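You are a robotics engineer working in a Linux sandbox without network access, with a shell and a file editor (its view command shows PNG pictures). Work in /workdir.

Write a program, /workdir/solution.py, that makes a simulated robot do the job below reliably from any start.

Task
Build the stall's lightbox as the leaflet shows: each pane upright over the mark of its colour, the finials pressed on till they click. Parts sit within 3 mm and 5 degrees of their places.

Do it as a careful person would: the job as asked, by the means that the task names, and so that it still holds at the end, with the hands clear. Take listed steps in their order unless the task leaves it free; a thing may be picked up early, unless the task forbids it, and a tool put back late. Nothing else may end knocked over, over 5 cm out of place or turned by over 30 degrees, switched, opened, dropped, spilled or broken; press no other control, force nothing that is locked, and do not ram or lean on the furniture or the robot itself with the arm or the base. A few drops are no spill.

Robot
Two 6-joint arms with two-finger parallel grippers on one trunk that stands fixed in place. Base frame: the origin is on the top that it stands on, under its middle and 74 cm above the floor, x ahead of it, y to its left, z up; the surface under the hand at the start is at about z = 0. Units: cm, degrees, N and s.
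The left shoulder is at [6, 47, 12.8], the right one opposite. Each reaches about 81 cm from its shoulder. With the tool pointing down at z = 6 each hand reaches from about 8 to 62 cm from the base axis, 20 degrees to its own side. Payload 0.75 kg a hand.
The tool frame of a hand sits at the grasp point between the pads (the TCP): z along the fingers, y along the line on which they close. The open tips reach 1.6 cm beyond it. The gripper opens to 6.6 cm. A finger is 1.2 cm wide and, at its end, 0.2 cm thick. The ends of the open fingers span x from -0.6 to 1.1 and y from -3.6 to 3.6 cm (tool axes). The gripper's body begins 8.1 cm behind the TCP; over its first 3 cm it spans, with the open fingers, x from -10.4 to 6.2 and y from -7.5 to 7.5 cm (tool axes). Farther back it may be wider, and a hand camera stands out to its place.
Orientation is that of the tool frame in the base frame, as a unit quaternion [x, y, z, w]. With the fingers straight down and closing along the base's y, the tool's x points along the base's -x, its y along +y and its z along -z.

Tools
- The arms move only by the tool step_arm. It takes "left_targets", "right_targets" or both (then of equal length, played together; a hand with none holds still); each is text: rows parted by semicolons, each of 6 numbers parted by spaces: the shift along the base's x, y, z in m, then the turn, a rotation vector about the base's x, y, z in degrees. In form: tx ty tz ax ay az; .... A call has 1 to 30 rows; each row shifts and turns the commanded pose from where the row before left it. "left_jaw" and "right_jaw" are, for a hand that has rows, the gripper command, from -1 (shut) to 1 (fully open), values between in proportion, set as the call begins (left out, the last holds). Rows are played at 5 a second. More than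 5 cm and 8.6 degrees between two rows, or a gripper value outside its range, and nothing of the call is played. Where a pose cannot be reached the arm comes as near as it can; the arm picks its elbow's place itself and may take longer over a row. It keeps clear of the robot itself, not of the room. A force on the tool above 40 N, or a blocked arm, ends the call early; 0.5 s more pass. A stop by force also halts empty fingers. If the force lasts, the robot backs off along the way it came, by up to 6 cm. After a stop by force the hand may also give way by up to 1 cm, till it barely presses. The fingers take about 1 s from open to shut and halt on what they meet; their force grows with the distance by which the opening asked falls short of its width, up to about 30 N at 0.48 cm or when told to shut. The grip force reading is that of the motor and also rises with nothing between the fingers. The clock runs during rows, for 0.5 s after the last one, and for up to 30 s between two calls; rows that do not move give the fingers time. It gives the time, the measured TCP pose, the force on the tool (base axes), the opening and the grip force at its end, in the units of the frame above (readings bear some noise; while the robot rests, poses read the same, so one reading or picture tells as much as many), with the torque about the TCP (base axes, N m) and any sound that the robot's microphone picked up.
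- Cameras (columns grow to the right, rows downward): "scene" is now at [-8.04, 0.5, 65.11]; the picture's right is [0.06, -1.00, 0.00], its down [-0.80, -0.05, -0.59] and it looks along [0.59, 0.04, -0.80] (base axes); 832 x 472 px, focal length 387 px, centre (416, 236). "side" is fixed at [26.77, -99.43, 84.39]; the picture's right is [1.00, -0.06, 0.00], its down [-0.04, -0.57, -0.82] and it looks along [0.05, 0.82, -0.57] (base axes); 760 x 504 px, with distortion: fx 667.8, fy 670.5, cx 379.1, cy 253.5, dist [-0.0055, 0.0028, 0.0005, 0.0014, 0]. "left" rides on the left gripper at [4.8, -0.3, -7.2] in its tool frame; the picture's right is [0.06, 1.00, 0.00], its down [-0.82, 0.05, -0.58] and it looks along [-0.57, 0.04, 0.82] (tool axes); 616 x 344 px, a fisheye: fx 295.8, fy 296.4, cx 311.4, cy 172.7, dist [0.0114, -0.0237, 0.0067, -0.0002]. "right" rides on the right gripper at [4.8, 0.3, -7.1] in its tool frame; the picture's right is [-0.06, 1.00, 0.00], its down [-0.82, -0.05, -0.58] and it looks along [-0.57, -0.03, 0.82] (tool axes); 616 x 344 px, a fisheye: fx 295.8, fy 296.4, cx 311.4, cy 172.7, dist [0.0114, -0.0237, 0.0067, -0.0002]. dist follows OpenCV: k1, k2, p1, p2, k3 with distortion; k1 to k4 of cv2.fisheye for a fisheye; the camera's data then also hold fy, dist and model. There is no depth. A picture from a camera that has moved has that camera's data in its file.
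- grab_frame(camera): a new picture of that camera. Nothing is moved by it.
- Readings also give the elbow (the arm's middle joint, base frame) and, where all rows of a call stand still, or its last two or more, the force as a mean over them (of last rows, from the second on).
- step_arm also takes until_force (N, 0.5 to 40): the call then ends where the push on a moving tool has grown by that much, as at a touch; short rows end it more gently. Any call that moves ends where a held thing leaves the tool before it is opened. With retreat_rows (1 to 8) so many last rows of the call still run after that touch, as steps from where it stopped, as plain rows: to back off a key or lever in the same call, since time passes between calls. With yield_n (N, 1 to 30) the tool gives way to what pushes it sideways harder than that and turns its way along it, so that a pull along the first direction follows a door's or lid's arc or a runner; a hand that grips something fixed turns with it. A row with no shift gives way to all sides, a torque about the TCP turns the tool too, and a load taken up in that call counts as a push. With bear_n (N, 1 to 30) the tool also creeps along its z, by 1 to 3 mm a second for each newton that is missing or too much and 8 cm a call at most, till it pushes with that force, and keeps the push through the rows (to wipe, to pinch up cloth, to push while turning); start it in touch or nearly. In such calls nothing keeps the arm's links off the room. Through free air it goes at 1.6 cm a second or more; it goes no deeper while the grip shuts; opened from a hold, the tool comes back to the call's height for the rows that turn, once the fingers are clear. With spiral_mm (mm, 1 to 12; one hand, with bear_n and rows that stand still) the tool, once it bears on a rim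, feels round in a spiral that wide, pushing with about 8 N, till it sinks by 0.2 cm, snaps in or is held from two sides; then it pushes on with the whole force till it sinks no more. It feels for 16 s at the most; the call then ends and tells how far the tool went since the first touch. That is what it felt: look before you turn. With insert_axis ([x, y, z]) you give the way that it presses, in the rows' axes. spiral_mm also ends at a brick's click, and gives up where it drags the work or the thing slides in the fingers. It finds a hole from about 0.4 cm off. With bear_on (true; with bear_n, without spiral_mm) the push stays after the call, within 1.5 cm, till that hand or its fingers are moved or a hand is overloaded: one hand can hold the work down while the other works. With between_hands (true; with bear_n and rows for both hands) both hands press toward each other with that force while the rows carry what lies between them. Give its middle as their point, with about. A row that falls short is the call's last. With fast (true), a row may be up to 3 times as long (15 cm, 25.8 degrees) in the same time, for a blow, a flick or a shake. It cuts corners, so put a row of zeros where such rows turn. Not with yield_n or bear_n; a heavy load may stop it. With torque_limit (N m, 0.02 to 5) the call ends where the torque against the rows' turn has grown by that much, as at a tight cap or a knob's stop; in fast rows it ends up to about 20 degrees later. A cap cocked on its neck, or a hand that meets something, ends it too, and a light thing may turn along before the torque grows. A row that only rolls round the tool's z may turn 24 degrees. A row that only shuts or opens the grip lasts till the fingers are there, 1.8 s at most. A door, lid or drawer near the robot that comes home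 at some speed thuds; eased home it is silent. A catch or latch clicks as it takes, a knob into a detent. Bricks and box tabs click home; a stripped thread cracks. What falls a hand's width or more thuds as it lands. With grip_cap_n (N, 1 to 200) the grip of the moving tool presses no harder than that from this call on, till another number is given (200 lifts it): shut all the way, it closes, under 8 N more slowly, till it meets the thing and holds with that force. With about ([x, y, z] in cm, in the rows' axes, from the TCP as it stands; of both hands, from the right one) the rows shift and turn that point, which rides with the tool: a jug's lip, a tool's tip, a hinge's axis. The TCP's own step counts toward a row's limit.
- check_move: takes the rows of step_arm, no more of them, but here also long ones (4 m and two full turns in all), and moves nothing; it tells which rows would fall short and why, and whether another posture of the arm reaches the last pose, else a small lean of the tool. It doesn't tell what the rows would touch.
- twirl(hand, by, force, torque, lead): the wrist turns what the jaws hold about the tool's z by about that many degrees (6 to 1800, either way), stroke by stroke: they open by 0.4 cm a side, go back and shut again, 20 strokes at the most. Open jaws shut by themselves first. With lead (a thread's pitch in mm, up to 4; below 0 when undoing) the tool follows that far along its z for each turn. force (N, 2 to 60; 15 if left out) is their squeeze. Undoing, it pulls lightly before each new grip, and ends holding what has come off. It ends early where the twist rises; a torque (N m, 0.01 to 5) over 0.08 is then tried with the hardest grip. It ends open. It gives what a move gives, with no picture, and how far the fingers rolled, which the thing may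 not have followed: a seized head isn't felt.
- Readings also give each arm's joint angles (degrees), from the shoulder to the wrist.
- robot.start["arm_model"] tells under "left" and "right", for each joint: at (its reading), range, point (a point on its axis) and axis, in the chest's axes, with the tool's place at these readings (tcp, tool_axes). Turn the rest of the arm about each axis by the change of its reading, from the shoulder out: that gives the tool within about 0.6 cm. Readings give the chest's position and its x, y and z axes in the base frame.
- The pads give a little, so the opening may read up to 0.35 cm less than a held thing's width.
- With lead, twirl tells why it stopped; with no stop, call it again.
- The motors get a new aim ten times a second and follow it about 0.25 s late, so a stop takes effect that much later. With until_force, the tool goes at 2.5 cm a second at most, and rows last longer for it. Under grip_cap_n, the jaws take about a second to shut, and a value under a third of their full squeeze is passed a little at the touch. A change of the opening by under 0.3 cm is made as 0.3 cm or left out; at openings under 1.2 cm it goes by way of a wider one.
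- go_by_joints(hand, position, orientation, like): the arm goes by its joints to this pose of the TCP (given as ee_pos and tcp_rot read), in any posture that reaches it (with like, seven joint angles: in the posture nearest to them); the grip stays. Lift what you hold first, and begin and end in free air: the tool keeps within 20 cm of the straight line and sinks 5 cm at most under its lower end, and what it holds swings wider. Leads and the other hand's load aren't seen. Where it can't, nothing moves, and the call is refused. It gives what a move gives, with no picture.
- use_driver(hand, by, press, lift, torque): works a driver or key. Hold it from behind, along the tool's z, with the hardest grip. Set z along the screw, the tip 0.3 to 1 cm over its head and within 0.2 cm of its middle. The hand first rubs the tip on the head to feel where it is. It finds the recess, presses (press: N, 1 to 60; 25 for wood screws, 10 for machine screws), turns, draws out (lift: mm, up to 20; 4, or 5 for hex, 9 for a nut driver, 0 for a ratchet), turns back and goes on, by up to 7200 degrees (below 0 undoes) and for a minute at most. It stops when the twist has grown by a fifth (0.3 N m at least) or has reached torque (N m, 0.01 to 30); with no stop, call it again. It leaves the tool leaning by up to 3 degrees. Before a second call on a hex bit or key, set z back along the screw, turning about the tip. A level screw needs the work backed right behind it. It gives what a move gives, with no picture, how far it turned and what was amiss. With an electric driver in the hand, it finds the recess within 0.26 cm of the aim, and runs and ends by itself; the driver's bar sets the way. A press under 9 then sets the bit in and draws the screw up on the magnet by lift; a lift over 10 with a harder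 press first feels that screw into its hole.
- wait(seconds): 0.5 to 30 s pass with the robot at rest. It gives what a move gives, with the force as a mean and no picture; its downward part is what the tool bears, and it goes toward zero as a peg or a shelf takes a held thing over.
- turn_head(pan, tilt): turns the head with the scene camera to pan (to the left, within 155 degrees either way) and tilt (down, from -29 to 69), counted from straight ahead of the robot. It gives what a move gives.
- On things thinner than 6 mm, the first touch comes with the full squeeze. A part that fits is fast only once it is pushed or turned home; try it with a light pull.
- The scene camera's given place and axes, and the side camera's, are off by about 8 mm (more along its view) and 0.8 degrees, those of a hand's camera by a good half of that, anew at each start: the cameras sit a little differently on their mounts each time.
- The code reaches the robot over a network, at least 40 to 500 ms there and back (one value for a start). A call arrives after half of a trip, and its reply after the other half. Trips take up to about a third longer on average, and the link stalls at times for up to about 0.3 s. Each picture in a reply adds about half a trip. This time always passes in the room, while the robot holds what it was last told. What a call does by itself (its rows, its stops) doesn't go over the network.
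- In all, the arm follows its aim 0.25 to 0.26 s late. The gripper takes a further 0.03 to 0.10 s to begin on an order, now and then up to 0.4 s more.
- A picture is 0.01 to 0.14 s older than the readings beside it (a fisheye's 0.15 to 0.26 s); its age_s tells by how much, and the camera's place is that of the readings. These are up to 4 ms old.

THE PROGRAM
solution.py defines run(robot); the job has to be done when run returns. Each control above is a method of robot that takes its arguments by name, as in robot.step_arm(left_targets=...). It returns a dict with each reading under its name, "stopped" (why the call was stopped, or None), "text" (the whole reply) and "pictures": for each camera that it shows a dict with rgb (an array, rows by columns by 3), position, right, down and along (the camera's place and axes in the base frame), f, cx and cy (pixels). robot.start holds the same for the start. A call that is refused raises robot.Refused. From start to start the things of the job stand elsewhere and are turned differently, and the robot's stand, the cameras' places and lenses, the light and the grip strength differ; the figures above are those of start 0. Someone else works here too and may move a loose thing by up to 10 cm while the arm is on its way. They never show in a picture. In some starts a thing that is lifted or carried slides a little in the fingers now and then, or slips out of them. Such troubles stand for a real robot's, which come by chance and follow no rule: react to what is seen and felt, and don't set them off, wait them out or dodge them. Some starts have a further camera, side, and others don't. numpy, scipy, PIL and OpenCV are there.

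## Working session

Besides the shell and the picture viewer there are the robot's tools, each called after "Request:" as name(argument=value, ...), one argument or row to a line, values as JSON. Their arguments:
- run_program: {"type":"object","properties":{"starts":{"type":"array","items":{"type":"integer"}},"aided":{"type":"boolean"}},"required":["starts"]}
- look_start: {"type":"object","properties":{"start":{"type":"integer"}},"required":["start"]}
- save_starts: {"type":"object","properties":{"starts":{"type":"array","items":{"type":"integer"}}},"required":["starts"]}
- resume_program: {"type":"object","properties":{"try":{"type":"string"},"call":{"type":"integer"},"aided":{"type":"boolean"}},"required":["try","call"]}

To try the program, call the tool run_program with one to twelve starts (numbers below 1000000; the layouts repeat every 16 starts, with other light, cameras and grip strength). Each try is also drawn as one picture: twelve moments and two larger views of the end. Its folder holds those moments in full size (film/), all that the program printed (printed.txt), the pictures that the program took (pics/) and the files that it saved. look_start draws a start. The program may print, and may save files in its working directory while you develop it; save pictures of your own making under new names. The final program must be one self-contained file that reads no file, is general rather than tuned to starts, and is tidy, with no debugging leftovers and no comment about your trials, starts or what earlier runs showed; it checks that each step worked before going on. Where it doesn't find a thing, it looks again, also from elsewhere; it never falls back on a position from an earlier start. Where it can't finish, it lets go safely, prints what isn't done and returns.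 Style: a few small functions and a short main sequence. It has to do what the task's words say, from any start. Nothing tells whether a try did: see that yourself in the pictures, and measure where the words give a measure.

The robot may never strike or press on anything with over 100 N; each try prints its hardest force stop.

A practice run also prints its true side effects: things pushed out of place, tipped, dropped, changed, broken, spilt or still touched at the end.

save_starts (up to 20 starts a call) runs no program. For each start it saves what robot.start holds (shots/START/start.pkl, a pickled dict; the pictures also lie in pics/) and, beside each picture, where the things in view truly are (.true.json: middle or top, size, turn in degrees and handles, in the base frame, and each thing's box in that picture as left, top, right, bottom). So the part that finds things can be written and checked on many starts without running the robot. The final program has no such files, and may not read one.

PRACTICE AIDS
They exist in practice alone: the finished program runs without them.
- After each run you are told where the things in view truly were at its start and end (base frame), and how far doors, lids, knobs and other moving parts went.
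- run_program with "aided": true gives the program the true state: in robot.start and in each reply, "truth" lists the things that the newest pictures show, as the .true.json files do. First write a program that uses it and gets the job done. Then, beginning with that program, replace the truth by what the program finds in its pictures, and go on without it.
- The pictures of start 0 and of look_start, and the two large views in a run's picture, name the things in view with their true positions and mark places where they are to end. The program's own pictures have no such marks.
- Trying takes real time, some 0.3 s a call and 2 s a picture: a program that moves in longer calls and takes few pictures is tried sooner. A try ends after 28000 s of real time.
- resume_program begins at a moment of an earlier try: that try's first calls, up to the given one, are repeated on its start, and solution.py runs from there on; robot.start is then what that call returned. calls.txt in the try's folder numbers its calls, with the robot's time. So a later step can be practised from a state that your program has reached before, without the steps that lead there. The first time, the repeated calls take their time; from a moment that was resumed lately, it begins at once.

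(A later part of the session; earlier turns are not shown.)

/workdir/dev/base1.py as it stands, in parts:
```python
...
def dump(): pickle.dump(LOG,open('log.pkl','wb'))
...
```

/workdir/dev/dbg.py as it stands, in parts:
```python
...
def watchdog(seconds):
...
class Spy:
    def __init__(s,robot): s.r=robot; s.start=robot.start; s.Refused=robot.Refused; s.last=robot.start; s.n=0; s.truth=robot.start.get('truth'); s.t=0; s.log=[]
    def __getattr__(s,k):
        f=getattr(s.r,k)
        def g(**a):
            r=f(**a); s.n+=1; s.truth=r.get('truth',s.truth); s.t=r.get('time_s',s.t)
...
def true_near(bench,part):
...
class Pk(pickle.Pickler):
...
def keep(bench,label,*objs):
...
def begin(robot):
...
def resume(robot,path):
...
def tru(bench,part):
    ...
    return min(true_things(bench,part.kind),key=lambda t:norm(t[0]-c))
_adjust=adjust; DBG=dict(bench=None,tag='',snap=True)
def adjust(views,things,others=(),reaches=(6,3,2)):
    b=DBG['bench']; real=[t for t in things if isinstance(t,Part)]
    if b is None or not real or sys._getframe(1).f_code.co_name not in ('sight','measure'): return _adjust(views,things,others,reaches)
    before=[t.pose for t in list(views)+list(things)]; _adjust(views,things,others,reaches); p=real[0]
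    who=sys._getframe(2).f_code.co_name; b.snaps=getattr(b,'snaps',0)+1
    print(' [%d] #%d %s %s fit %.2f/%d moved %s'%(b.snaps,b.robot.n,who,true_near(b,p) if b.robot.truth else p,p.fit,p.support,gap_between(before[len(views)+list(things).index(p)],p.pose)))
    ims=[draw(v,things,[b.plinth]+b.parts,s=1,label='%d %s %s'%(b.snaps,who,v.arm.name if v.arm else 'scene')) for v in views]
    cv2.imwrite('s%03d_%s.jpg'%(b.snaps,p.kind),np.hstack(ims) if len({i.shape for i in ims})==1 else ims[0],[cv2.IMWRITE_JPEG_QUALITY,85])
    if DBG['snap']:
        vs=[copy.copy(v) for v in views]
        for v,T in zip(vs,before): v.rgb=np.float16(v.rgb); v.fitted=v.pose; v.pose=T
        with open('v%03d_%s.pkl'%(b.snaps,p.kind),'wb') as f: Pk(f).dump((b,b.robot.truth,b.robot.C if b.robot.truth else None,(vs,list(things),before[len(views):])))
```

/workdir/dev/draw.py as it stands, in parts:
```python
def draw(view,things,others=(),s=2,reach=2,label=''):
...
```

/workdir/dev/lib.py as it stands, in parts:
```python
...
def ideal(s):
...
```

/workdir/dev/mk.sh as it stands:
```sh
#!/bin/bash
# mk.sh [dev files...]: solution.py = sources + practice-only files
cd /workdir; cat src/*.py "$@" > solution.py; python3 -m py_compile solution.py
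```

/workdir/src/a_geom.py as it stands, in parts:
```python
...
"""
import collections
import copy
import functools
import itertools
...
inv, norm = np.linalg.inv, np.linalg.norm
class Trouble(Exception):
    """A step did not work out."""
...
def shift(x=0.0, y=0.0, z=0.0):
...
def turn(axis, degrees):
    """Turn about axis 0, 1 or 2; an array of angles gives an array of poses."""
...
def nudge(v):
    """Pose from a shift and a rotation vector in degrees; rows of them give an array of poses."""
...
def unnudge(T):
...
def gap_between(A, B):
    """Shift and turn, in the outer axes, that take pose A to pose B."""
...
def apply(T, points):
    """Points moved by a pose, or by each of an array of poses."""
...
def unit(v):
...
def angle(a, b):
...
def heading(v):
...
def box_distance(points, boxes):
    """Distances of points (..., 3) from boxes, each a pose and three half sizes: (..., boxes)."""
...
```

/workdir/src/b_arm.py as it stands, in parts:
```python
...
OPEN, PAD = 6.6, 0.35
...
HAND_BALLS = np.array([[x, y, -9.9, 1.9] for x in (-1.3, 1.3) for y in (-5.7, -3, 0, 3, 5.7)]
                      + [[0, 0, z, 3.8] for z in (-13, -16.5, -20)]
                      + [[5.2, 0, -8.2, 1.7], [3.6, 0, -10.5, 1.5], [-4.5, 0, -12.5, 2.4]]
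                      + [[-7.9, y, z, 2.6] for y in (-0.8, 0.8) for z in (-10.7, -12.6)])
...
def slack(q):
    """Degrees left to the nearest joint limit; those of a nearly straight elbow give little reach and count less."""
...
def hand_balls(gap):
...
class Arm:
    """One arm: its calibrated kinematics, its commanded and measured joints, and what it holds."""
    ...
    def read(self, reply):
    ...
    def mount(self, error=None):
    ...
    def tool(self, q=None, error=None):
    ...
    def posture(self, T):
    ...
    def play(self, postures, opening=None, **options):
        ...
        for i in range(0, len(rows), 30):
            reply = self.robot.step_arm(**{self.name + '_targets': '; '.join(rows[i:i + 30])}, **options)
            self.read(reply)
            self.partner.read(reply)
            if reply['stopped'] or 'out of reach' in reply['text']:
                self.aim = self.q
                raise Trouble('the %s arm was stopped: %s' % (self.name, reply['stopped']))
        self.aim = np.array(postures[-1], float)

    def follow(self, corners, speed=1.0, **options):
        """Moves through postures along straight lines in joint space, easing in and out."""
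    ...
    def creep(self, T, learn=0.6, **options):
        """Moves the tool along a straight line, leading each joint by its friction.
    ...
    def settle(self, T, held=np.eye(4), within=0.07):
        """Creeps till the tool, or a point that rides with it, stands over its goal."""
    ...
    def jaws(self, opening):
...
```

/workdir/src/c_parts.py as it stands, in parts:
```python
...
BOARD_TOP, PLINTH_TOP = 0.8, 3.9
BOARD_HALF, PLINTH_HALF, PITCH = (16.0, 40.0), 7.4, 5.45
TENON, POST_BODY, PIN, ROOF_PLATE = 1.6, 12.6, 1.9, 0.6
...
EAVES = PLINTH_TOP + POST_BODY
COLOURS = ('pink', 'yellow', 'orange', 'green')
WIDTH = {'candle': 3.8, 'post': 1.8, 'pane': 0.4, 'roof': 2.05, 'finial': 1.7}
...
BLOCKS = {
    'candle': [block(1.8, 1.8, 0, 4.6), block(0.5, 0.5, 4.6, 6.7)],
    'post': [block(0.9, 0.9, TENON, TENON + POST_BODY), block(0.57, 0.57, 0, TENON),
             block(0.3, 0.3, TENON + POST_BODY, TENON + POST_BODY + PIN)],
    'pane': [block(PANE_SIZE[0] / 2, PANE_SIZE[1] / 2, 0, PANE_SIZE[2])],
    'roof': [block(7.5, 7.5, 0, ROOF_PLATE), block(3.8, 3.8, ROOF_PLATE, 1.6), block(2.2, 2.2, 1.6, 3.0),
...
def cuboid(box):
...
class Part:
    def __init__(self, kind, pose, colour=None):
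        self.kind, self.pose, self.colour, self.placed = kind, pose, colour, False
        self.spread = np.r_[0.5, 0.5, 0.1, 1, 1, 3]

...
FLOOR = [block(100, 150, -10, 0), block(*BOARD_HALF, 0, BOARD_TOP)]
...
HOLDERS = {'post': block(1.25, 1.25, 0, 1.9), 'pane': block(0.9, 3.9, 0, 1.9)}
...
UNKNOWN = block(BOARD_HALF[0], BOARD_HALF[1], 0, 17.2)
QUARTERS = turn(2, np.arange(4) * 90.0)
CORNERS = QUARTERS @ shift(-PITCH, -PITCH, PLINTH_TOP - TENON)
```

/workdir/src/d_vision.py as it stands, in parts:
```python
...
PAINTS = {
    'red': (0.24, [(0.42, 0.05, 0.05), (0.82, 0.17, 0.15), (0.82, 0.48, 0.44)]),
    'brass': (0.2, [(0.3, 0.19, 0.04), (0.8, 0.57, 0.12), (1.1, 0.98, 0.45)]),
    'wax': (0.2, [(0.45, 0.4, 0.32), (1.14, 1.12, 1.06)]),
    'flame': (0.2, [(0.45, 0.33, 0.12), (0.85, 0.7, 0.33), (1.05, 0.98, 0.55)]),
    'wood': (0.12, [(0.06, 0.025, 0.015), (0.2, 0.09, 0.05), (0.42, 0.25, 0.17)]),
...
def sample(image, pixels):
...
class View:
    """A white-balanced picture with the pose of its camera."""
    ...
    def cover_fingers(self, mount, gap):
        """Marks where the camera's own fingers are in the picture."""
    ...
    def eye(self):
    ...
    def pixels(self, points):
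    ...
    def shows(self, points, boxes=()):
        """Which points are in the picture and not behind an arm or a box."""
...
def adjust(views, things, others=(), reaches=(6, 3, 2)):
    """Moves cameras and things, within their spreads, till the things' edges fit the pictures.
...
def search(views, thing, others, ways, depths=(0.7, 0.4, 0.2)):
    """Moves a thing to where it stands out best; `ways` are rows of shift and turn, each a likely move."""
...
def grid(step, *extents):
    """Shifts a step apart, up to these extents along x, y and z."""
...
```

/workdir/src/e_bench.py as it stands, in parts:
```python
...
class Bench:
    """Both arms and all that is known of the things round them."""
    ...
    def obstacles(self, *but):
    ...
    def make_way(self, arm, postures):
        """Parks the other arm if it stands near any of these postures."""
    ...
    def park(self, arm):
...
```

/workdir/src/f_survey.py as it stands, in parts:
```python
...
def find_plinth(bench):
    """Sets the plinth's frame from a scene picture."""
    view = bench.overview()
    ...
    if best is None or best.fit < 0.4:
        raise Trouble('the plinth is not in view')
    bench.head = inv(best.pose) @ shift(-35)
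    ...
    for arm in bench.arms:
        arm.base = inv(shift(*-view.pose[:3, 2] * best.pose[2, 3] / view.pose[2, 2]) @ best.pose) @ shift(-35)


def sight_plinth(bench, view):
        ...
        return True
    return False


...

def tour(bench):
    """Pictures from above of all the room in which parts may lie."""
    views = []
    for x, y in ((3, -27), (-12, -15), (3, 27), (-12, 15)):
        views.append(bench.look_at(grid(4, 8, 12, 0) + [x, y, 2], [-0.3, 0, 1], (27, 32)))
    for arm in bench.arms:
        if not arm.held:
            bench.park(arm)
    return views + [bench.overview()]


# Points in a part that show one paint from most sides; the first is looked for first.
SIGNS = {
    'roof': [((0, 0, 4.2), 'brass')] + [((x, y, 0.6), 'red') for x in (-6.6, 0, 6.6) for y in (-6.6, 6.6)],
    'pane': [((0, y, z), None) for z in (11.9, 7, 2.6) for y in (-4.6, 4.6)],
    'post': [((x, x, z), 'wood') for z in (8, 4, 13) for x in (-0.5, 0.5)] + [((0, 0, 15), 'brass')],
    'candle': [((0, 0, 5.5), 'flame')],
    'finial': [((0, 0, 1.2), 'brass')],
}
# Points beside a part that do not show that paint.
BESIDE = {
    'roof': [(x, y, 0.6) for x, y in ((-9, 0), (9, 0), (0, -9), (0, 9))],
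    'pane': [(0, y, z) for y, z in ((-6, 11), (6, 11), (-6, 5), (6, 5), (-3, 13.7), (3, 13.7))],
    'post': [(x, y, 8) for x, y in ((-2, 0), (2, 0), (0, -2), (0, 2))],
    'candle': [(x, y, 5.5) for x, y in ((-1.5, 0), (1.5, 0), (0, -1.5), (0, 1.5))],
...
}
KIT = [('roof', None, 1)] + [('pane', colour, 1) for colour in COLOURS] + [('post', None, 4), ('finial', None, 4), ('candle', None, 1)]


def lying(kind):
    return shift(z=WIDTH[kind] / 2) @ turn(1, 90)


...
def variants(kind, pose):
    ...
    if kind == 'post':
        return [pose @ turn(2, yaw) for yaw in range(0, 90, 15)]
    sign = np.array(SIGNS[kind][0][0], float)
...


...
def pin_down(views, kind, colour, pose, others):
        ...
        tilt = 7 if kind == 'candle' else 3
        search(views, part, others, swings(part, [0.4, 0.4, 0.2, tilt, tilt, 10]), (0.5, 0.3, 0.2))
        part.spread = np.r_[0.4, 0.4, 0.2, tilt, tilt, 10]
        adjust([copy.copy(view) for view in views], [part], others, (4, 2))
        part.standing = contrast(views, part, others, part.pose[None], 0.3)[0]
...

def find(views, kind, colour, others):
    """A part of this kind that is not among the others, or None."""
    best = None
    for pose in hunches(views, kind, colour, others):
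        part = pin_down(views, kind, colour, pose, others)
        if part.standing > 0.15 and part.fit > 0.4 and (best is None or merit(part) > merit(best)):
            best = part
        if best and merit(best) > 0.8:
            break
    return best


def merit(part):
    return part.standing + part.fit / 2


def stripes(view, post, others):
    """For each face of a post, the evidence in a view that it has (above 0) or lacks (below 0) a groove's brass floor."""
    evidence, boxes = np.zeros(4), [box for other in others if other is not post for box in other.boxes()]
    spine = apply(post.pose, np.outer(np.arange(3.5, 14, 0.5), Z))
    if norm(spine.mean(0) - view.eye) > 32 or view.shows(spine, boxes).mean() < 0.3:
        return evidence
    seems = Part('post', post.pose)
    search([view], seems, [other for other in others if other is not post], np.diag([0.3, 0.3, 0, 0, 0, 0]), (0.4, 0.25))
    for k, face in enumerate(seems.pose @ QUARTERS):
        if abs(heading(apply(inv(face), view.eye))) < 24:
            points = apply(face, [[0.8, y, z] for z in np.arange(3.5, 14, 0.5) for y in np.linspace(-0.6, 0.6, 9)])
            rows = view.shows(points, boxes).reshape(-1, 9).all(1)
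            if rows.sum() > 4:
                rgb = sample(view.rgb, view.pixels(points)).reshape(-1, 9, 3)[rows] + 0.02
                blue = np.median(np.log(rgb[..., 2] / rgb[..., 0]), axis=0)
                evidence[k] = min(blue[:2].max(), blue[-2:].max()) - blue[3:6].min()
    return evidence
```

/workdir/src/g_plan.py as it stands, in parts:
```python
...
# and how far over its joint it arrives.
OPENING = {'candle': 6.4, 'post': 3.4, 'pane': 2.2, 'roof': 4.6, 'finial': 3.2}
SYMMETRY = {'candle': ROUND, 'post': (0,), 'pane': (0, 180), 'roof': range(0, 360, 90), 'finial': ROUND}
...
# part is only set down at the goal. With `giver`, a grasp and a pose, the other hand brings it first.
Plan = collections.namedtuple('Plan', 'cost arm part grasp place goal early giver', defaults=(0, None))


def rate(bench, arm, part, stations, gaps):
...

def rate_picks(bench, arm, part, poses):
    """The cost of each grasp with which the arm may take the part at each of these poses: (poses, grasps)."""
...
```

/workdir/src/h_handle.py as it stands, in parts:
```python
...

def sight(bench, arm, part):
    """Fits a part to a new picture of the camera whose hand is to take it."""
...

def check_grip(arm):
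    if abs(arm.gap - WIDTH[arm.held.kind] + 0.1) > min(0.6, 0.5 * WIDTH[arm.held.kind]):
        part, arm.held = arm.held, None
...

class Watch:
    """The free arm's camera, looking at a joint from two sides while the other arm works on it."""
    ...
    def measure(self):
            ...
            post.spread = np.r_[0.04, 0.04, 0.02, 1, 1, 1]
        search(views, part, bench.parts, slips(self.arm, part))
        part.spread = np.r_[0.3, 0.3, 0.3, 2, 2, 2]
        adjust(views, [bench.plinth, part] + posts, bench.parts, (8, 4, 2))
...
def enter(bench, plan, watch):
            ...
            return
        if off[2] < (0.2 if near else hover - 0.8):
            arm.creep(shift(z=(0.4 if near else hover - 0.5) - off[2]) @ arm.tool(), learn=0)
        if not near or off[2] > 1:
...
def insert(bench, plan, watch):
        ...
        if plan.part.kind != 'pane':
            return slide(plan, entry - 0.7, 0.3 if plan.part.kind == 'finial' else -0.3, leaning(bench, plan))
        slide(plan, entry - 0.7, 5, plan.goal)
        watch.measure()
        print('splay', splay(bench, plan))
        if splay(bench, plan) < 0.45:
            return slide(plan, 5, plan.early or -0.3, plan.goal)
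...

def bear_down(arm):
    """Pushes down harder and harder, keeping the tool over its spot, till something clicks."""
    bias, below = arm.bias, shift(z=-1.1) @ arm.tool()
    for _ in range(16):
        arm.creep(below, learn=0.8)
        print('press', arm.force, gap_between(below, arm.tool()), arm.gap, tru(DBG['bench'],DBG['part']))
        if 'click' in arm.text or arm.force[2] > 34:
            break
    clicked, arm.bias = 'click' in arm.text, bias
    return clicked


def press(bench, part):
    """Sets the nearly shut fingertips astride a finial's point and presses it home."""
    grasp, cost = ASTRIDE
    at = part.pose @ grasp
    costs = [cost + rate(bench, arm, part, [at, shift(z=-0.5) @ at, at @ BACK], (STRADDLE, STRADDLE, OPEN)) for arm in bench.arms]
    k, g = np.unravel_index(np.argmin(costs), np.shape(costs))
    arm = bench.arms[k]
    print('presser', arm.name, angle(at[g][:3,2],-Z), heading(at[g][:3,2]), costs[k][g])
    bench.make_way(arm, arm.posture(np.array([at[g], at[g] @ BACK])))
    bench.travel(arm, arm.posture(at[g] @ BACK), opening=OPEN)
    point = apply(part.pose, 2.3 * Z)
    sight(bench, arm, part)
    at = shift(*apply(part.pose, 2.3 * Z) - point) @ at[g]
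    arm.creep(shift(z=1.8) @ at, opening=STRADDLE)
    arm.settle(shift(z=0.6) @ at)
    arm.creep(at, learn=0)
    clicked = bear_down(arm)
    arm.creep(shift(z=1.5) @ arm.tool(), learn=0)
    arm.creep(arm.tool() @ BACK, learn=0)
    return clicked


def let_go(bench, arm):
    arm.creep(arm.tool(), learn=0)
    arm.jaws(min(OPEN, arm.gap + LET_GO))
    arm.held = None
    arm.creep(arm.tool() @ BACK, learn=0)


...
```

```bash
cd /workdir; df -h . | tail -1; du -sh runs; ls runs/028_start19 runs/028_start19/pics | head -40; head -12 runs/028_start19/calls.txt | cut -c1-150; grep -n grab runs/028_start19/calls.txt | head -3| cut -c1-150
```

```text
/dev/vda        252G  3.0G   79G   4% /
1.5G	runs
runs/028_start19:
calls.txt
film
film.png
k001_tour_c39.pkl
pics
printed.txt
solution.py

runs/028_start19/pics:
000_left.json
000_left.png
000_right.json
000_right.png
000_scene.json
000_scene.png
000_side.json
000_side.png
005_scene.json
005_scene.png
007_left.json
007_left.png
010_left.json
010_left.png
012_left.json
012_left.png
015_left.json
015_left.png
019_right.json
019_right.png
022_right.json
022_right.png
024_right.json
024_right.png
027_right.json
027_right.png
029_right.json
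029_right.png
032_right.json
032_right.png
1 3.6 s step_arm
2 6.6 s step_arm
3 8.1 s turn_head
4 8.5 s grab_frame
5 12.6 s step_arm
6 13.0 s grab_frame
7 16.2 s step_arm
8 16.6 s grab_frame
9 19.7 s step_arm
10 20.1 s grab_frame
11 23.5 s step_arm
12 23.9 s grab_frame
4:4 8.5 s grab_frame
6:6 13.0 s grab_frame
8:8 16.6 s grab_frame
```

```bash
cd /workdir; cp -r src /tmp/src_bak_1; python3 - <<'EOF'
import re
s=open('src/f_survey.py').read()
# ---- tour
i=s.index('def tour('); j=s.index('# Points in a part that show')
s=s[:i]+'''def tour(bench):
    """Pictures of all the room in which parts may lie."""
    views = []
    for side in (1, -1):
        for x, y, z, slant in ((-13, 10, 1, 0.3), (-12, 27, 1, 0.3), (3, 28, 2, 0.2), (4, 26, 7, 0.9)):
            direction = np.array([-slant, 0, 1]) + bench.random.normal(0, 0.1, 3)
            with contextlib.suppress(Trouble):
                views.append(bench.look_at(grid(4, 8, 12, 0) + [x, side * y, z], direction, (27, 32)))
    for arm in bench.arms:
        bench.park(arm)
    return views + [bench.overview()]


def read_marks(views):
    """The colour of the mark on each side of the plinth."""
    seen = []
    for Q in QUARTERS:
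        points = apply(Q, grid(1, 0, 2, 0) + [6.59, 0, PLINTH_TOP])
        seen.append(np.median(np.vstack([sample(v.rgb, v.pixels(points))[v.shows(points)] for v in views]), axis=0))
    return min(itertools.permutations(COLOURS),
               key=lambda order: norm(np.diff(np.log(np.divide(seen, [PAINTS[colour][1][2] for colour in order])))))


'''+s[j:]
i=s.index('def find(views')
s=s[:i]+'''def find(views, kind, colour, others):
    """The likeliest part of this kind that is not among the others, or None."""
    found = []
    for pose in hunches(views, kind, colour, others):
        found.append(pin_down(views, kind, colour, pose, others))
        if merit(found[-1]) > SURE:
            break
    return max(found, key=merit, default=None)


def stripes(view, post, others):
    """For each face of a post: 1 if the view shows a groove's brass floor on it, -1 if it shows none, else 0."""
    verdicts, boxes = np.zeros(4), [box for other in others for box in other.boxes()]
    heights = np.arange(3.5, 14, 0.5)
    spine = apply(post.pose, np.outer(heights, Z))
    if norm(spine.mean(0) - view.eye) > 32 or view.shows(spine, boxes).mean() < 0.3:
        return verdicts
    seems = Part('post', post.pose)
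    search([view], seems, others, np.diag([0.3, 0.3, 0, 0, 0, 0]), (0.4, 0.25))
    for k, face in enumerate(seems.pose @ QUARTERS):
        points = apply(face, [[0.8, y, z] for z in heights for y in np.linspace(-0.6, 0.6, 9)])
        rows = view.shows(points, boxes).reshape(-1, 9).all(1)
        if abs(heading(apply(inv(face), view.eye))) < 25 and rows.sum() > 4:
            rgb = sample(view.rgb, view.pixels(points)).reshape(-1, 9, 3)[rows] + 0.02
            blue = np.median(np.log(rgb[..., 2] / rgb[..., 0]), axis=0)
            dip = min(blue[:2].max(), blue[-2:].max()) - blue[3:6].min()
            verdicts[k] = 1 * (dip > 0.45) - 1 * (dip < 0.15)
    return verdicts


def find_grooves(bench, views, post):
    """Looks at a post's faces till it is known which two have the grooves, and turns its frame to match."""
    others = [bench.plinth] + [part for part in bench.parts if part is not post]
    for attempt in range(6):
        post.pose = pin_down(views, 'post', None, post.pose, others).pose
        verdicts = sum(stripes(view, post, others) for view in views)
        verdicts = np.sign(verdicts - np.roll(verdicts, 2))
        if verdicts.all():
            post.pose = post.pose @ QUARTERS[(verdicts + np.roll(verdicts, -1)).argmax()]
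            post.examined = True
            return
        faces = (post.pose @ QUARTERS)[verdicts == 0]
        face = faces[np.argmax(faces[:, :3, 0] @ unit(np.array([-20, 0, 40]) - post.pose[:3, 3]) + attempt * bench.random.random(len(faces)))]
        aside = 0.25 * np.sign(face[0, 1]) * (-1) ** (attempt + 1)
        with contextlib.suppress(Trouble):
            views.append(bench.look_at(apply(face, grid(1, 0, 0, 4) + [1, 0, 10]), face[:3, :3] @ [1, aside, 0.8], (17, 21, 25)))
    raise Trouble('the grooves of a post cannot be made out')


def take_stock(bench):
    """Looks for the parts whose whereabouts are not known."""
    def missing():
        return [(kind, colour) for kind, colour, count in KIT
                for _ in range(count - sum((part.kind, part.colour) == (kind, colour) for part in bench.parts))]

    views = tour(bench) if missing() else []
    for kind, colour in missing():
        others = [bench.plinth] + bench.parts
        part = find(views, kind, colour, others)
        if part and merit(part) < SURE:
            with contextlib.suppress(Trouble):
                views.append(bench.look_at(cuboid(part.boxes()[0]), np.array([-0.7, 0, 1]), (24, 29)))
            part = find(views, kind, colour, others)
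        if part and merit(part) > LIKELY:
            bench.parts.append(part)
    if missing():
        raise Trouble('the %s cannot be found' % Part(missing()[0][0], None, missing()[0][1]))
    if bench.fixtures[0] is UNKNOWN:
        bench.fixtures = [(part.pose @ HOLDERS[part.kind][0], HOLDERS[part.kind][1]) for part in bench.parts if part.kind in HOLDERS]
    for post in [part for part in bench.parts if part.kind == 'post' and not part.examined]:
        find_grooves(bench, views, post)
'''
s=s.replace("def lying(kind):",'''SURE, LIKELY = 0.78, 0.6


def merit(part):
    return part.standing + part.fit / 2


def lying(kind):''').replace("('candle', None, 1)]\n\n\nSURE","('candle', None, 1)]\nSURE")
s=s.replace("""        search(views, part, others, swings(part, [0.4, 0.4, 0.2, tilt, tilt, 10]), (0.5, 0.3, 0.2))
        part.spread = np.r_[0.4, 0.4, 0.2, tilt, tilt, 10]
""","""        part.spread = np.r_[0.4, 0.4, 0.2 if kind in ('candle', 'roof') else 0.06, tilt, tilt, 10]
        search(views, part, others, swings(part, part.spread), (0.5, 0.3, 0.2))
""")
s=s.replace("        return [pose @ turn(2, yaw) for yaw in range(0, 90, 15)]","        return pose @ turn(2, np.arange(-30, 60, 15.0))")
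open('src/f_survey.py','w').write(s)

s=open('src/a_geom.py').read()
s=s.replace("import collections\n","import collections\nimport contextlib\n")
open('src/a_geom.py','w').write(s)

s=open('src/c_parts.py').read()
s=s.replace("self.kind, self.pose, self.colour, self.placed = kind, pose, colour, False","self.kind, self.pose, self.colour = kind, pose, colour\n        self.placed, self.examined, self.origin = False, False, pose")
open('src/c_parts.py','w').write(s)

s=open('src/b_arm.py').read()
s=s.replace("""            reply = self.robot.step_arm(**{self.name + '_targets': '; '.join(rows[i:i + 30])}, **options)
""","""            try:
                reply = self.robot.step_arm(**{self.name + '_targets': '; '.join(rows[i:i + 30])}, **options)
            except self.robot.Refused as refusal:
                self.aim = np.vstack([lead_in, postures])[i]
                raise Trouble('a move was refused: %s' % refusal)
""")
open('src/b_arm.py','w').write(s)

s=open('src/g_plan.py').read()
s=s.replace("'candle': 6.4,","'candle': 6.2,")
i=s.index('def rate_picks(')
s=s[:i]+'''def rate_picks(bench, arm, part, poses, grasp):
    """The cost of each grasp with which the arm may take the part at each of these poses: (poses, grasps)."""
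    clear = (box_distance(apply(grasp, HAND_BALLS[:, :3]), BLOCKS[part.kind]).min(2) - HAND_BALLS[:, 3]).min(1) > 0.5
    at = (np.array(poses)[:, None] @ grasp).reshape(-1, 4, 4)
    cost = rate(bench, arm, part, [at, at @ BACK, LIFT @ at], (OPENING[part.kind], OPEN, WIDTH[part.kind]))
    return np.where(clear, cost.reshape(len(poses), -1), np.inf)


def holds(bench, arm, part):
    """The grasps with which the arm has the part or may take it, and what each costs."""
    if arm.held:
        return inv(arm.grip)[None], np.zeros(1)
    grasp, cost = GRASPS[part.kind]
    return grasp, rate_picks(bench, arm, part, [part.pose], grasp)[0] + np.isinf(cost) + (np.inf if arm.partner.held else 0)


def placings(bench, arm, part, places, grasp, cost):
    """For each grasp, the best plan to bring the part, held so, into one of the places."""
    width, options, costs = WIDTH[part.kind], [], []
    for place in places:
        for spin, early in itertools.product(SYMMETRY[part.kind], (0, 1, 2, 3) if part.kind == 'pane' else (0,)):
            at = place.pose @ turn(2, spin) @ grasp
            heights = (place.entry + HOVER[part.kind], early, (place.entry + early) / 2)
            costs.append(cost + early / 2 + rate(bench, arm, part, [shift(z=z) @ at for z in heights] + [shift(z=early) @ at @ BACK],
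                                                 (width, width + LET_GO, width, width + LET_GO)))
            options.append((place, place.pose @ turn(2, spin), early))
    return [Plan(c.min(), arm, part, G, *options[c.argmin()]) for G, c in zip(grasp, np.transpose(costs))]


def handover(bench, part, grasp, pick_costs, endings):
    """The best plan in which one hand takes the part and passes it to the hand that places it."""
    taker, balls = endings[0].arm, hand_balls(OPENING[part.kind])
    giver, middle = taker.partner, BLOCKS[part.kind][0][0]
    meetings = np.array([shift(x, y, z) @ turn(2, yaw) @ turn(0, lean) @ inv(middle) for x in (-16, -8) for y in (-12, 0, 12)
                         for z in (20, 28) for yaw in range(0, 360, 30) for lean in (-40, 0, 40)])
    meetings = meetings[box_distance(apply(meetings, part.balls(np.eye(4))[:, :3]), bench.obstacles(part)).min((1, 2)) > 4]
    pairs = []
    for ending in sorted(endings, key=lambda plan: plan.cost)[:30]:
        for k in np.argsort(pick_costs)[:150]:
            apart = (cdist(apply(grasp[k], balls[:, :3]), apply(ending.grasp, balls[:, :3])) - balls[:, 3] - balls[:, 3:]).min()
            if apart > 1 and np.isfinite(ending.cost + pick_costs[k]):
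                pairs.append((ending.cost + pick_costs[k] + 1 / apart, k, ending))
    best = NO_PLAN
    for cost, k, ending in sorted(pairs, key=lambda pair: pair[0])[:25]:
        hands = ((giver, meetings @ grasp[k]), (taker, meetings @ ending.grasp))
        total = cost + DETOUR + sum(rate(bench, arm, part, [at, at @ BACK], (OPEN, OPEN)) - 0.3 for arm, at in hands)
        for m in np.argsort(total)[:5]:
            q = [arm.posture(np.array([at[m], at[m] @ BACK])) for arm, at in hands]
            if total[m] < best.cost and bench.apart(giver, *q, OPENING[part.kind]) > 0.8:
                best = ending._replace(cost=total[m], part=part, giver=(grasp[k], meetings[m]))
    return best


def set_down(bench, part, starts, endings):
    """The best plan to set the part down on a free spot from which it can be placed."""
    upright = part.origin[2, 2] > 0.7 and part.kind not in HOLDERS
    level = shift(z=BOARD_TOP) @ (np.eye(4) if upright else lying(part.kind))
    spots = np.array([shift(x, y) @ turn(2, yaw) @ level for x in (-13, -6, 1) for y in range(-24, 25, 6) for yaw in range(0, 360, 30)])
    reach = norm(part.balls(np.eye(4))[:, :2], axis=1).max() + 3.5
    spots = spots[box_distance(spots[:, :3, 3] + Z, bench.obstacles(part)[len(FLOOR):]).min(1) > reach]
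    best = NO_PLAN
    if len(spots):
        there = {arm: rate_picks(bench, arm, part, spots, GRASPS[part.kind][0]) for arm in bench.arms}
        onward = np.min([(there[arm] + [plan.cost for plan in endings[arm]]).min(1) for arm in bench.arms], axis=0)
        for arm, (grasp, cost) in starts.items():
            total = cost + (rate_picks(bench, arm, part, spots, grasp) if arm.held else there[arm]) + onward[:, None] + DETOUR
            s, g = np.unravel_index(total.argmin(), total.shape)
            if total[s, g] < best.cost:
                best = Plan(total[s, g], arm, part, grasp[g], None, spots[s])
    return best


def choose(bench, places):
    """The best plan that takes a part to one of these places, or nearer to it."""
    parts = [arm.held for arm in bench.arms if arm.held] or [part for part in bench.parts if not part.placed]
    options, cases, known = [NO_PLAN], [], {}
    for part in parts:
        own = [place for place in places if (place.kind, place.colour) == (part.kind, part.colour)]
        if not own:
            continue
        if part.colour not in known:
            known[part.colour] = {arm: placings(bench, arm, part, own, *GRASPS[part.kind]) for arm in bench.arms}
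        starts, endings = {arm: holds(bench, arm, part) for arm in bench.arms}, known[part.colour]
        cases.append((part, starts, endings))
        for arm, (grasp, cost) in starts.items():
            plans = placings(bench, arm, part, own, grasp, cost) if arm.held else endings[arm]
            options += [plan._replace(cost=plan.cost + extra, part=part) for plan, extra in zip(plans, cost)]
    for part, starts, endings in cases:
        if min(plan.cost for plan in options) > min(plan.cost for arm in bench.arms for plan in endings[arm]) + DETOUR + 1:
            if part.kind in HOLDERS:
                options += [handover(bench, part, *starts[arm.partner], endings[arm]) for arm in bench.arms]
            else:
                options.append(set_down(bench, part, starts, endings))
    best = min(options, key=lambda plan: plan.cost)
    if not np.isfinite(best.cost):
        raise Trouble('no hand can bring a %s to its place' % places[0].kind)
    return best
'''
s=s.replace("defaults=(0, None))\n","defaults=(0, None))\nNO_PLAN = Plan(np.inf, *[None] * 5)\n")
open('src/g_plan.py','w').write(s)

s=open('src/h_handle.py').read()
i=s.index('def sight('); j=s.index('class Watch')
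s=s[:i]+'''def lose(bench, part, what):
    """Forgets where a part is, so that it is looked for anew."""
    bench.parts.remove(part)
    raise Trouble('the %s %s' % (part, what))


def sight(bench, arm, part):
    """Fits a part to a new picture of the camera whose hand is to take it."""
    giver, others = arm.partner, [bench.plinth] + [other for other in bench.parts if other is not part]
    views = [bench.look(arm)]
    if giver.held is part:
        views.append(bench.overview())
        adjust(views[1:], [bench.plinth], bench.parts)
    for view in views:
        view.spread = FIXED
    if part.kind == 'finial' and part.pose[2, 3] < EAVES:
        part.pose = pin_down(views, part.kind, None, part.pose, others).pose
    search(views, part, others, slips(giver, part) if giver.held is part else np.diag([0.5, 0.5, 0.05, 0, 0, 3]))
    part.spread = np.r_[0.3, 0.3, 0.1, 1, 1, 3]
    adjust(views, [part], others)
    made_out = part.fit > 0.45 and part.support > 15
    if giver.held is part:
        if not made_out:
            raise Trouble('the %s cannot be made out in the fingers' % part)
        giver.grip = inv(giver.tool()) @ part.pose
    elif not made_out:
        lose(bench, part, 'is not where it was')


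def gripping(arm):
    return abs(arm.gap - WIDTH[arm.held.kind] + 0.1) < min(0.6, 0.5 * WIDTH[arm.held.kind])


def check_grip(bench, arm):
    if not gripping(arm):
        part, arm.held = arm.held, None
        if arm.partner.held is part:
            raise Trouble('the other hand missed the %s' % part)
        lose(bench, part, 'is not in the fingers')


def differ(A, B, distance, degrees):
    v = gap_between(A, B)
    return norm(v[:3]) > distance or norm(v[3:]) > degrees


def seize(bench, arm, part, grasp):
    """Closes the fingers on a part that is loose, or held out by the other hand."""
    expected = part.pose @ grasp
    bench.travel(arm, arm.posture(expected @ BACK), opening=OPEN)
    sight(bench, arm, part)
    at = part.pose @ grasp
    if differ(expected, at, 2, 20):
        raise Trouble('the %s is not quite where it seemed to be' % part)
    arm.creep(at @ shift(z=-3), opening=OPENING[part.kind])
    arm.creep(at @ shift(z=-0.8))
    arm.settle(at, within=0.12)
    arm.jaws(0)
    # The fingers centre the part and square it to their pads.
    slip = unnudge(inv(arm.tool()) @ part.pose @ grasp) * [1, 0, 1, 0, 1, 0]
    arm.held, arm.grip = part, nudge(slip) @ inv(grasp)
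    check_grip(bench, arm)


def lift(bench, arm):
    """Raises the held part till it is clear of what it stood on or in."""
    start = arm.tool()
    for height in np.arange(1, 15) * 1.2:
        balls = arm.held.balls(arm.held.pose)
        if (box_distance(balls[:, :3], bench.obstacles(arm.held)).min(1) - balls[:, 3]).min() > 0.6:
            return
        arm.creep(shift(z=height) @ start, learn=0.3)


def pick(bench, arm, part, grasp):
    at = part.pose @ grasp
    bench.make_way(arm, arm.posture(np.array([at @ BACK, at, LIFT @ at])))
    seize(bench, arm, part, grasp)
    part.origin = part.pose
    arm.creep(LIFT @ arm.tool())
    lift(bench, arm)
    check_grip(bench, arm)


def carry(bench, arm, pose, *later):
    """Brings the held part to a pose, with the other arm clear of that and of the later ones."""
    postures = arm.posture(np.array([pose, *later]) @ inv(arm.grip))
    bench.make_way(arm, postures)
    bench.travel(arm, postures[0])
    check_grip(bench, arm)


def fetch(bench, plan):
    """Gets the part into the hand that is to place it."""
    first, grasp = (plan.arm.partner, plan.giver[0]) if plan.giver else (plan.arm, plan.grasp)
    if not first.held:
        pick(bench, first, plan.part, grasp)
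    if plan.giver:
        carry(bench, first, plan.giver[1])
        seize(bench, plan.arm, plan.part, plan.grasp)
        let_go(first)
        check_grip(bench, plan.arm)


'''+s[j:]
s=s.replace("""        search(views, part, bench.parts, slips(self.arm, part))
""","""        search(views, part, bench.parts, slips(self.arm, part) if self.arm.held else swings(part, [0.2, 0.2, 0.6, 2, 2, 2]))
""")
s=s.replace("        check_grip(arm)\n        if not (self","        check_grip(self.bench, arm)\n        if not (self")
s=s.replace("""            return
        if off[2] < (0.2 if near""","""            return
        if differ(plan.grasp, inv(arm.grip), 1, 15):
            raise Trouble('the %s has shifted in the fingers' % plan.part)
        if off[2] < (0.2 if near""")
s=s.replace("return slide(plan, entry - 0.7, 0.3 if plan.part.kind == 'finial' else -0.3, leaning(bench, plan))","return slide(plan, entry - 0.7, 0.1 if plan.part.kind == 'finial' else -0.3, leaning(bench, plan))")
s=s.replace("        print('splay', splay(bench, plan))\n","")
i=s.index('def bear_down(')
s=s[:i]+'''def bear_down(arm):
    """Pushes down harder and harder, keeping the tool over its spot, till something clicks."""
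    bias, clicks, spot = arm.bias, arm.clicks, arm.tool()
    for _ in range(16):
        arm.creep(shift(z=arm.tool()[2, 3] - spot[2, 3] - 0.8) @ spot, learn=0.8)
        if arm.clicks > clicks or arm.force[2] > 34:
            break
    arm.bias = bias


def press(bench, part):
    """Sets the nearly shut fingertips astride a finial's point and presses it home."""
    grasp, cost = ASTRIDE
    at = part.pose @ grasp
    costs = [cost + rate(bench, arm, part, [at, shift(z=-0.5) @ at, at @ BACK], (STRADDLE, STRADDLE, OPEN))
             + bench.random.uniform(0, 0.5, len(at)) for arm in bench.arms]
    k, g = np.unravel_index(np.argmin(costs), np.shape(costs))
    arm, point = bench.arms[k], apply(part.pose, 2.3 * Z)
    bench.make_way(arm, arm.posture(np.array([at[g], at[g] @ BACK])))
    bench.travel(arm, arm.posture(at[g] @ BACK), opening=OPEN)
    sight(bench, arm, part)
    at = shift(*apply(part.pose, 2.3 * Z) - point) @ at[g]
    arm.creep(shift(z=1.8) @ at, opening=STRADDLE)
    arm.settle(shift(z=0.6) @ at)
    arm.creep(at, learn=0)
    bear_down(arm)
    let_go(arm)


def let_go(arm):
    arm.creep(arm.tool(), learn=0)
    arm.jaws(min(OPEN, arm.gap + LET_GO))
    arm.held = None
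    arm.creep(arm.tool() @ BACK, learn=0)


def put_down(bench, arm, goal):
    part = arm.held
    carry(bench, arm, LIFT @ goal, goal)
    arm.creep(shift(z=0.7) @ goal @ inv(arm.grip))
    arm.creep(shift(z=-0.2) @ goal @ inv(arm.grip), learn=0)
    let_go(arm)
    part.pose = goal


def put_in(bench, plan):
    """Brings the held part into its place, and makes sure that it sits there."""
    arm, part, place, clicks = plan.arm, plan.part, plan.place, plan.arm.clicks
    carry(bench, arm, shift(z=place.entry + HOVER[part.kind]) @ plan.goal, plan.goal)
    watch = Watch(bench, plan)
    insert(bench, plan, watch)
    let_go(arm)
    part.pose = leaning(bench, plan)
    if not (watch.measure() or watch.measure()):
        lose(bench, part, 'is not in its place')
    if part.kind == 'finial':
        for _ in range(4):
            if arm.clicks == clicks:
                press(bench, part)
        if arm.clicks == clicks:
            raise Trouble('the finial does not click')
    else:
        off = gap_between(plan.goal, part.pose)
        if norm(off[:2]) > 0.5 or off[2] > 0.4 or norm(off[3:5]) > 4.5:
            raise Trouble('the %s does not sit right' % part)
    part.placed = True
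    if part.kind == 'post':
        bench.posts[[np.allclose(T, place.pose) for T in CORNERS].index(True)] = part
'''
open('src/h_handle.py','w').write(s)

open('src/i_main.py','w').write('''

# ---------------------------------------------------------------- the job

def get_bearings(bench):
    """Finds the plinth, calibrates both arms on it, and returns the colours of its marks."""
    for arm in bench.arms:
        arm.follow([bench.rest_posture(arm)])
    for pan, tilt in ((0, 55), (15, 50), (-15, 60), (0, 45)):
        bench.robot.turn_head(pan=pan, tilt=tilt)
        if find_plinth(bench):
            break
    else:
        raise Trouble('the plinth cannot be found')
    views = []
    for arm in bench.arms:
        views += calibrate_on_plinth(bench, arm)
        bench.park(arm)
    return read_marks(views)


def leaflet(marks):
    """The steps in their order, each a name and the places that it fills, in any order."""
    far_first = (1, 2, 0, 3)
    on_pin = shift(z=TENON + POST_BODY + ROOF_PLATE + 0.2)
    panes = [Place('pane', colour, QUARTERS[k] @ shift(PITCH, 0, PLINTH_TOP), POST_BODY, ((k + 1) % 4, (k + 2) % 4))
             for k, colour in enumerate(marks)]
    return ([[Place('candle', None, shift(z=PLINTH_TOP), 0.8, ())]]
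            + [[Place('post', None, CORNERS[k], TENON, ())] for k in far_first]
            + [panes, [Place('roof', None, shift(z=EAVES), PIN, (0, 1, 2, 3))]]
            + [[Place('finial', None, on_pin @ CORNERS[k], PIN - ROOF_PLATE - 0.2, (k,))] for k in far_first])


def recover(bench):
    """Gets the hands clear of things after a setback; a part that is still held stays in its hand."""
    for arm in bench.arms:
        with contextlib.suppress(Trouble):
            if arm.held:
                arm.jaws(arm.gap)
''')
EOF
grep -n "def jaws" -A2 src/b_arm.py
```

```text
175:    def jaws(self, opening):
176-        self.play([self.aim] * int(2 + abs(opening - self.gap)), opening)
```

```bash
cd /workdir; python3 - <<'EOF'
s=open('src/i_main.py').read()
i=s.index('def recover(')
s=s[:i]+'''def recover(bench):
    """Gets the hands clear of things after a setback; a part that is still held stays in its hand."""
    for arm in bench.arms:
        with contextlib.suppress(Trouble):
            if arm.held:
                arm.jaws(0)
                check_grip(bench, arm)
        with contextlib.suppress(Trouble):
            if arm.held and not arm.partner.held:
                lift(bench, arm)
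            elif arm.gap < OPEN - 0.2:
                let_go(arm)


def fill(bench, places):
    """Brings parts into these places, and tries again after each setback."""
    for _ in range(8 + 3 * len(places)):
        try:
            take_stock(bench)
            plan = choose(bench, places)
            fetch(bench, plan)
            if plan.place is None:
                put_down(bench, plan.arm, plan.goal)
                continue
            put_in(bench, plan)
            places = [place for place in places if place is not plan.place]
            if not places:
                return
        except Trouble as trouble:
            print('Setback: %s.' % trouble)
            recover(bench)
    raise Trouble('a %s could not be put in' % places[0].kind)


def stand_back(bench):
    """Puts back what a hand still holds, and parks both arms."""
    for arm in bench.arms:
        with contextlib.suppress(Trouble):
            if arm.held:
                put_down(bench, arm, arm.held.origin)
    for arm in bench.arms:
        with contextlib.suppress(Trouble):
            bench.park(arm)


def run(robot):
    bench = Bench(robot)
    try:
        for places in leaflet(get_bearings(bench)):
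            fill(bench, places)
        print('The lightbox is built.')
    except Trouble as trouble:
        done = collections.Counter(part.kind for part in bench.parts if part.placed)
        todo = collections.Counter(kind for kind, _, count in KIT for _ in range(count)) - done
        print('Gave up: %s. Not in place: %s.' % (trouble, ', '.join('%d x %s' % (n, kind) for kind, n in todo.items())))
    stand_back(bench)
'''
s=s.replace('"""The steps in their order, each a name and the places that it fills, in any order."""','"""The steps in their order; the places of one step may be filled in any order."""')
open('src/i_main.py','w').write(s)
s=open('src/f_survey.py').read()
s=s.replace('''"""Sets the plinth's frame from a scene picture."""''','''"""Sets the plinth's frame from a scene picture; False if that does not show it."""''')
s=s.replace("""        raise Trouble('the plinth is not in view')""","        return False")
s=s.replace("""view.pose[2, 2]) @ best.pose) @ shift(-35)
""","""view.pose[2, 2]) @ best.pose) @ shift(-35)
    return True
""")
open('src/f_survey.py','w').write(s)

s=open('dev/dbg.py').read()
i=s.index('_adjust=adjust')
s=s[:i]+'''_adjust=adjust; DBG=dict(bench=None,tag='',snap=True)
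class PkV(Pk):
    pass
def light(v):
    v=copy.copy(v); v.maps={}; return v
def adjust(views,things,others=(),reaches=(6,3,2)):
    b=DBG['bench']; real=[t for t in things if isinstance(t,Part)]
    if b is None or not real or sys._getframe(1).f_code.co_name not in ('sight','measure'): return _adjust(views,things,others,reaches)
    before=[t.pose for t in list(views)+list(things)]; _adjust(views,things,others,reaches); p=real[0]
    who=sys._getframe(2).f_code.co_name; b.snaps=getattr(b,'snaps',0)+1
    print(' [%d] #%d %s %s fit %.2f/%d moved %s'%(b.snaps,b.robot.n,who,true_near(b,p) if b.robot.truth else '%s at %s'%(p,p.pose[:3,3]),p.fit,p.support,gap_between(before[len(views)+list(things).index(p)],p.pose)))
    ims=[draw(v,things,[b.plinth]+b.parts,s=1,label='%d %s %s'%(b.snaps,who,v.arm.name if v.arm else 'scene'))[:344,:616] for v in views]
    cv2.imwrite('s%03d_%s.jpg'%(b.snaps,p.kind),np.hstack(ims),[cv2.IMWRITE_JPEG_QUALITY,85])
    vs=[light(v) for v in views]
    for v,T in zip(vs,before): v.fitted=v.pose; v.pose=T
    with open('v%03d_%s.pkl'%(b.snaps,p.kind),'wb') as f: Pk(f).dump((b,b.robot.truth,getattr(b.robot,'C',None) if b.robot.truth else None,(vs,list(things),before[len(views):])))
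_vinit=View.__init__
def vinit(self,picture,pose,spread,arm=None):
    _vinit(self,picture,pose,spread,arm); b=DBG['bench']
    if b: self.tag='%03d_%s'%(b.robot.n+1,arm.name if arm else 'scene')
View.__init__=vinit
def _pid(s,o):
    if isinstance(o,type) and o.__module__=='<run_path>': return o.__name__
    if isinstance(o,Spy): return 'None'
    if isinstance(o,np.ndarray) and o.dtype==np.float32 and o.ndim>=2 and o.size>1e5: return 'blank'
Pk.persistent_id=_pid
'''
s=s.replace("def __getattr__(s,k):\n        f=","def __getattr__(s,k):\n        if k=='C': return None\n        f=")
open('dev/dbg.py','w').write(s)

open('dev/full.py','w').write('''
_choose,_recover,_fill,_find,_stock,_grooves,_put_in,_splay,_bear=choose,recover,fill,find,take_stock,find_grooves,put_in,splay,bear_down
def choose(bench,places):
    t0=time.process_time(); p=_choose(bench,places); T=p.goal@p.grasp
    print('JOB #%d %s %s'%(bench.robot.n,p.part,p.part.pose[:3,3]),p.arm.name,'giver' if p.giver else '','setdown' if p.place is None else '','held' if any(a.held for a in bench.arms) else '','cost %.1f z %.1f tilt %+.0f az %.0f early %d t=%.0f cpu %.0f'%(p.cost,p.grasp[2,3],angle(T[:3,2],-Z)*np.sign(T[2,0]),heading(T[:3,2]),p.early,bench.robot.t,time.process_time()-t0),flush=True)
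    return p
def recover(bench):
    import traceback
    print('   in','/'.join(f.name for f in traceback.extract_tb(sys.exc_info()[2])[1:]),'#%d'%bench.robot.n,[(a.name,a.gap,str(a.held)) for a in bench.arms],flush=True); _recover(bench)
def take_stock(bench):
    keep(bench,'step',DBG['marks'],DBG['step'],sys._getframe(1).f_locals['places']); _stock(bench)
def find(views,kind,colour,others):
    p=_find(views,kind,colour,others); b=DBG['bench']
    if DBG.get('seen')!=b.robot.n: DBG['seen']=b.robot.n; keep(b,'tour',[light(v) for v in views],b.robot.start.get('truth'))
    print('   found',kind,colour,p and '%.2f'%merit(p),p and (true_near(b,p) if b.robot.truth else p.pose[:3,3])); return p
def find_grooves(bench,views,post):
    n=len(views); _grooves(bench,views,post); print('   grooves',len(views)-n,true_near(bench,post) if bench.robot.truth else heading(post.pose[:,0]))
def put_in(bench,plan):
    _put_in(bench,plan); print('DONE',plan.part,gap_between(plan.goal,plan.part.pose),tru(bench,plan.part) if bench.robot.truth else '','t=%.0f'%bench.robot.t,flush=True)
def splay(bench,plan):
    s=_splay(bench,plan); print('   splay %.2f'%s); return s
def bear_down(arm):
    c=arm.clicks; _bear(arm); print('   pressed',arm.name,arm.force,arm.clicks-c)
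RESUME=None
LAST=99
WATCH=3000
def run(robot):
    watchdog(WATCH); t0=time.time()
    if RESUME: bench,(marks,first,places)=resume(robot,RESUME); DBG['bench']=bench
    else:
        bench=DBG['bench']=begin(robot); first=0; places=None
    try:
        if not RESUME: marks=get_bearings(bench); print(marks,'t=%.0f'%bench.robot.t)
        for k,step in list(enumerate(leaflet(marks)))[first:LAST]:
            DBG['marks'],DBG['step']=marks,k
            fill(bench,places if places and k==first else step)
        print('The lightbox is built.')
    except Trouble as trouble: print('Gave up:',trouble)
    stand_back(bench); print('END t=%.0f real %.0f cpu %.0f'%(bench.robot.t,time.time()-t0,time.process_time()))
''')
EOF
cat > dev/dry.py <<'EOF'
# kinematic dry run: arms go exactly where told, vision is stubbed
exec(open('/workdir/dev/lib.py').read())
import traceback
ROWS=[0]; B=[None]
def play(self,postures,opening=None,**o):
    postures=np.array(postures)
    if (slack(postures)<-3).any(): raise Trouble('out of reach')
    ROWS[0]+=len(postures)+2.5+1.5
    self.q=self.aim=np.array(postures[-1],float)
    if self.held: self.held.pose=self.tool()@self.grip
    if opening is not None: self.gap=opening if opening>0 else WIDTH[B[0].cur.kind]-0.1
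Arm.play=play
FRICTION=FRICTION*0
def sight(bench,arm,part): bench.cur=part
def measure(self):
    self.move_on(self.pairs[self.station]); return True
Watch.measure=measure
def bear_down(arm):
    for a in B[0].arms: a.clicks+=1
def take_stock(b): pass
_choose=choose; out=[]
def choose(b,places):
    p=_choose(b,places); T=p.goal@p.grasp
    out.append('%s%s%s %.1f/%d%s'%(str(p.part)[:3],'>' if p.giver else '_' if p.place is None else ' ',p.arm.name[0].upper(),p.cost,angle(T[:3,2],-Z),'e%d'%p.early if p.early else '')); return p
_recover=recover
def recover(b):
    out.append('!!'+str(sys.exc_info()[1])+' @'+'/'.join(f.name for f in traceback.extract_tb(sys.exc_info()[2])[1:])); _recover(b)
def dry(s):
    b,C=ideal(s); B[0]=b; ROWS[0]=0; out.clear(); t0=time.time(); st=b.robot.start
    b.fixtures=[(part.pose @ HOLDERS[part.kind][0], HOLDERS[part.kind][1]) for part in b.parts if part.kind in HOLDERS]
    for a in b.arms:
        a.q=a.aim=b.rest_posture(a); a.gap=OPEN
        a.open_view=View(st['pictures'][a.name],a.tool()@a.mount(),np.ones(6),a); a.open_view.cover_fingers(a.mount(),OPEN)
    try:
        for g in leaflet(('yellow','pink','green','orange')): fill(b,g)
    except Trouble as t: out.append('GAVE UP')
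    _print(s,'y%d'%C[1],' | '.join(out),'cpu %.0fs robot %.0fs'%(time.time()-t0,ROWS[0]/5),flush=True)
    return b
_print=print
if __name__=='__main__':
    print=lambda *a,**k: None
    for s in map(int,sys.argv[1:]): dry(s)
EOF
(timeout 500 python3 dev/dry.py 0 4 > /tmp/a.txt 2>&1 &); timeout 500 python3 dev/dry.py 2 8; sleep 5; cat /tmp/a.txt
```

```text
2 y-3 can R 1.3/0 | pos L 3.2/50 | pos L 2.9/20 | pos L 3.1/50 | pos L 2.2/30 | gre R 1.8/20 | ora R 1.8/20 | yel R 3.0/40e1 | pin R 4.2/60e2 | roo L 2.4/30 | fin R 2.5/60 | fin L 2.0/50 | fin R 1.9/50 | fin R 2.6/70 cpu 31s robot 1110s
8 y2 can L 2.6/60 | pos L 3.2/50 | pos L 2.5/10 | pos L 2.5/30 | pos L 2.0/0 | gre R 2.4/30 | ora R 3.0/40e1 | yel R 3.6/50e1 | pin>L 4.3/20 | roo L 1.9/20 | fin R 2.1/50 | fin_L 4.0/40 | fin L 1.7/50 | fin R 3.8/90 | fin_L 4.8/0 | fin L 1.6/50 cpu 64s robot 1207s
0 y2 can R 1.6/10 | pos L 3.2/50 | pos L 2.5/10 | pos L 2.4/30 | pos L 2.0/0 | gre R 2.4/30 | ora R 3.0/40e1 | yel R 3.6/50e1 | pin>L 4.3/20 | roo L 1.9/20 | fin R 2.0/50 | fin R 2.7/40 | fin_L 3.9/20 | fin L 1.7/50 | fin_R 5.2/20 | fin R 1.8/50 cpu 60s robot 1200s
```

```bash
cd /workdir; dev/mk.sh dev/draw.py dev/dbg.py dev/full.py && sed -i 's/^LAST=99/LAST=3/' solution.py
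```

```text
(no output)
```

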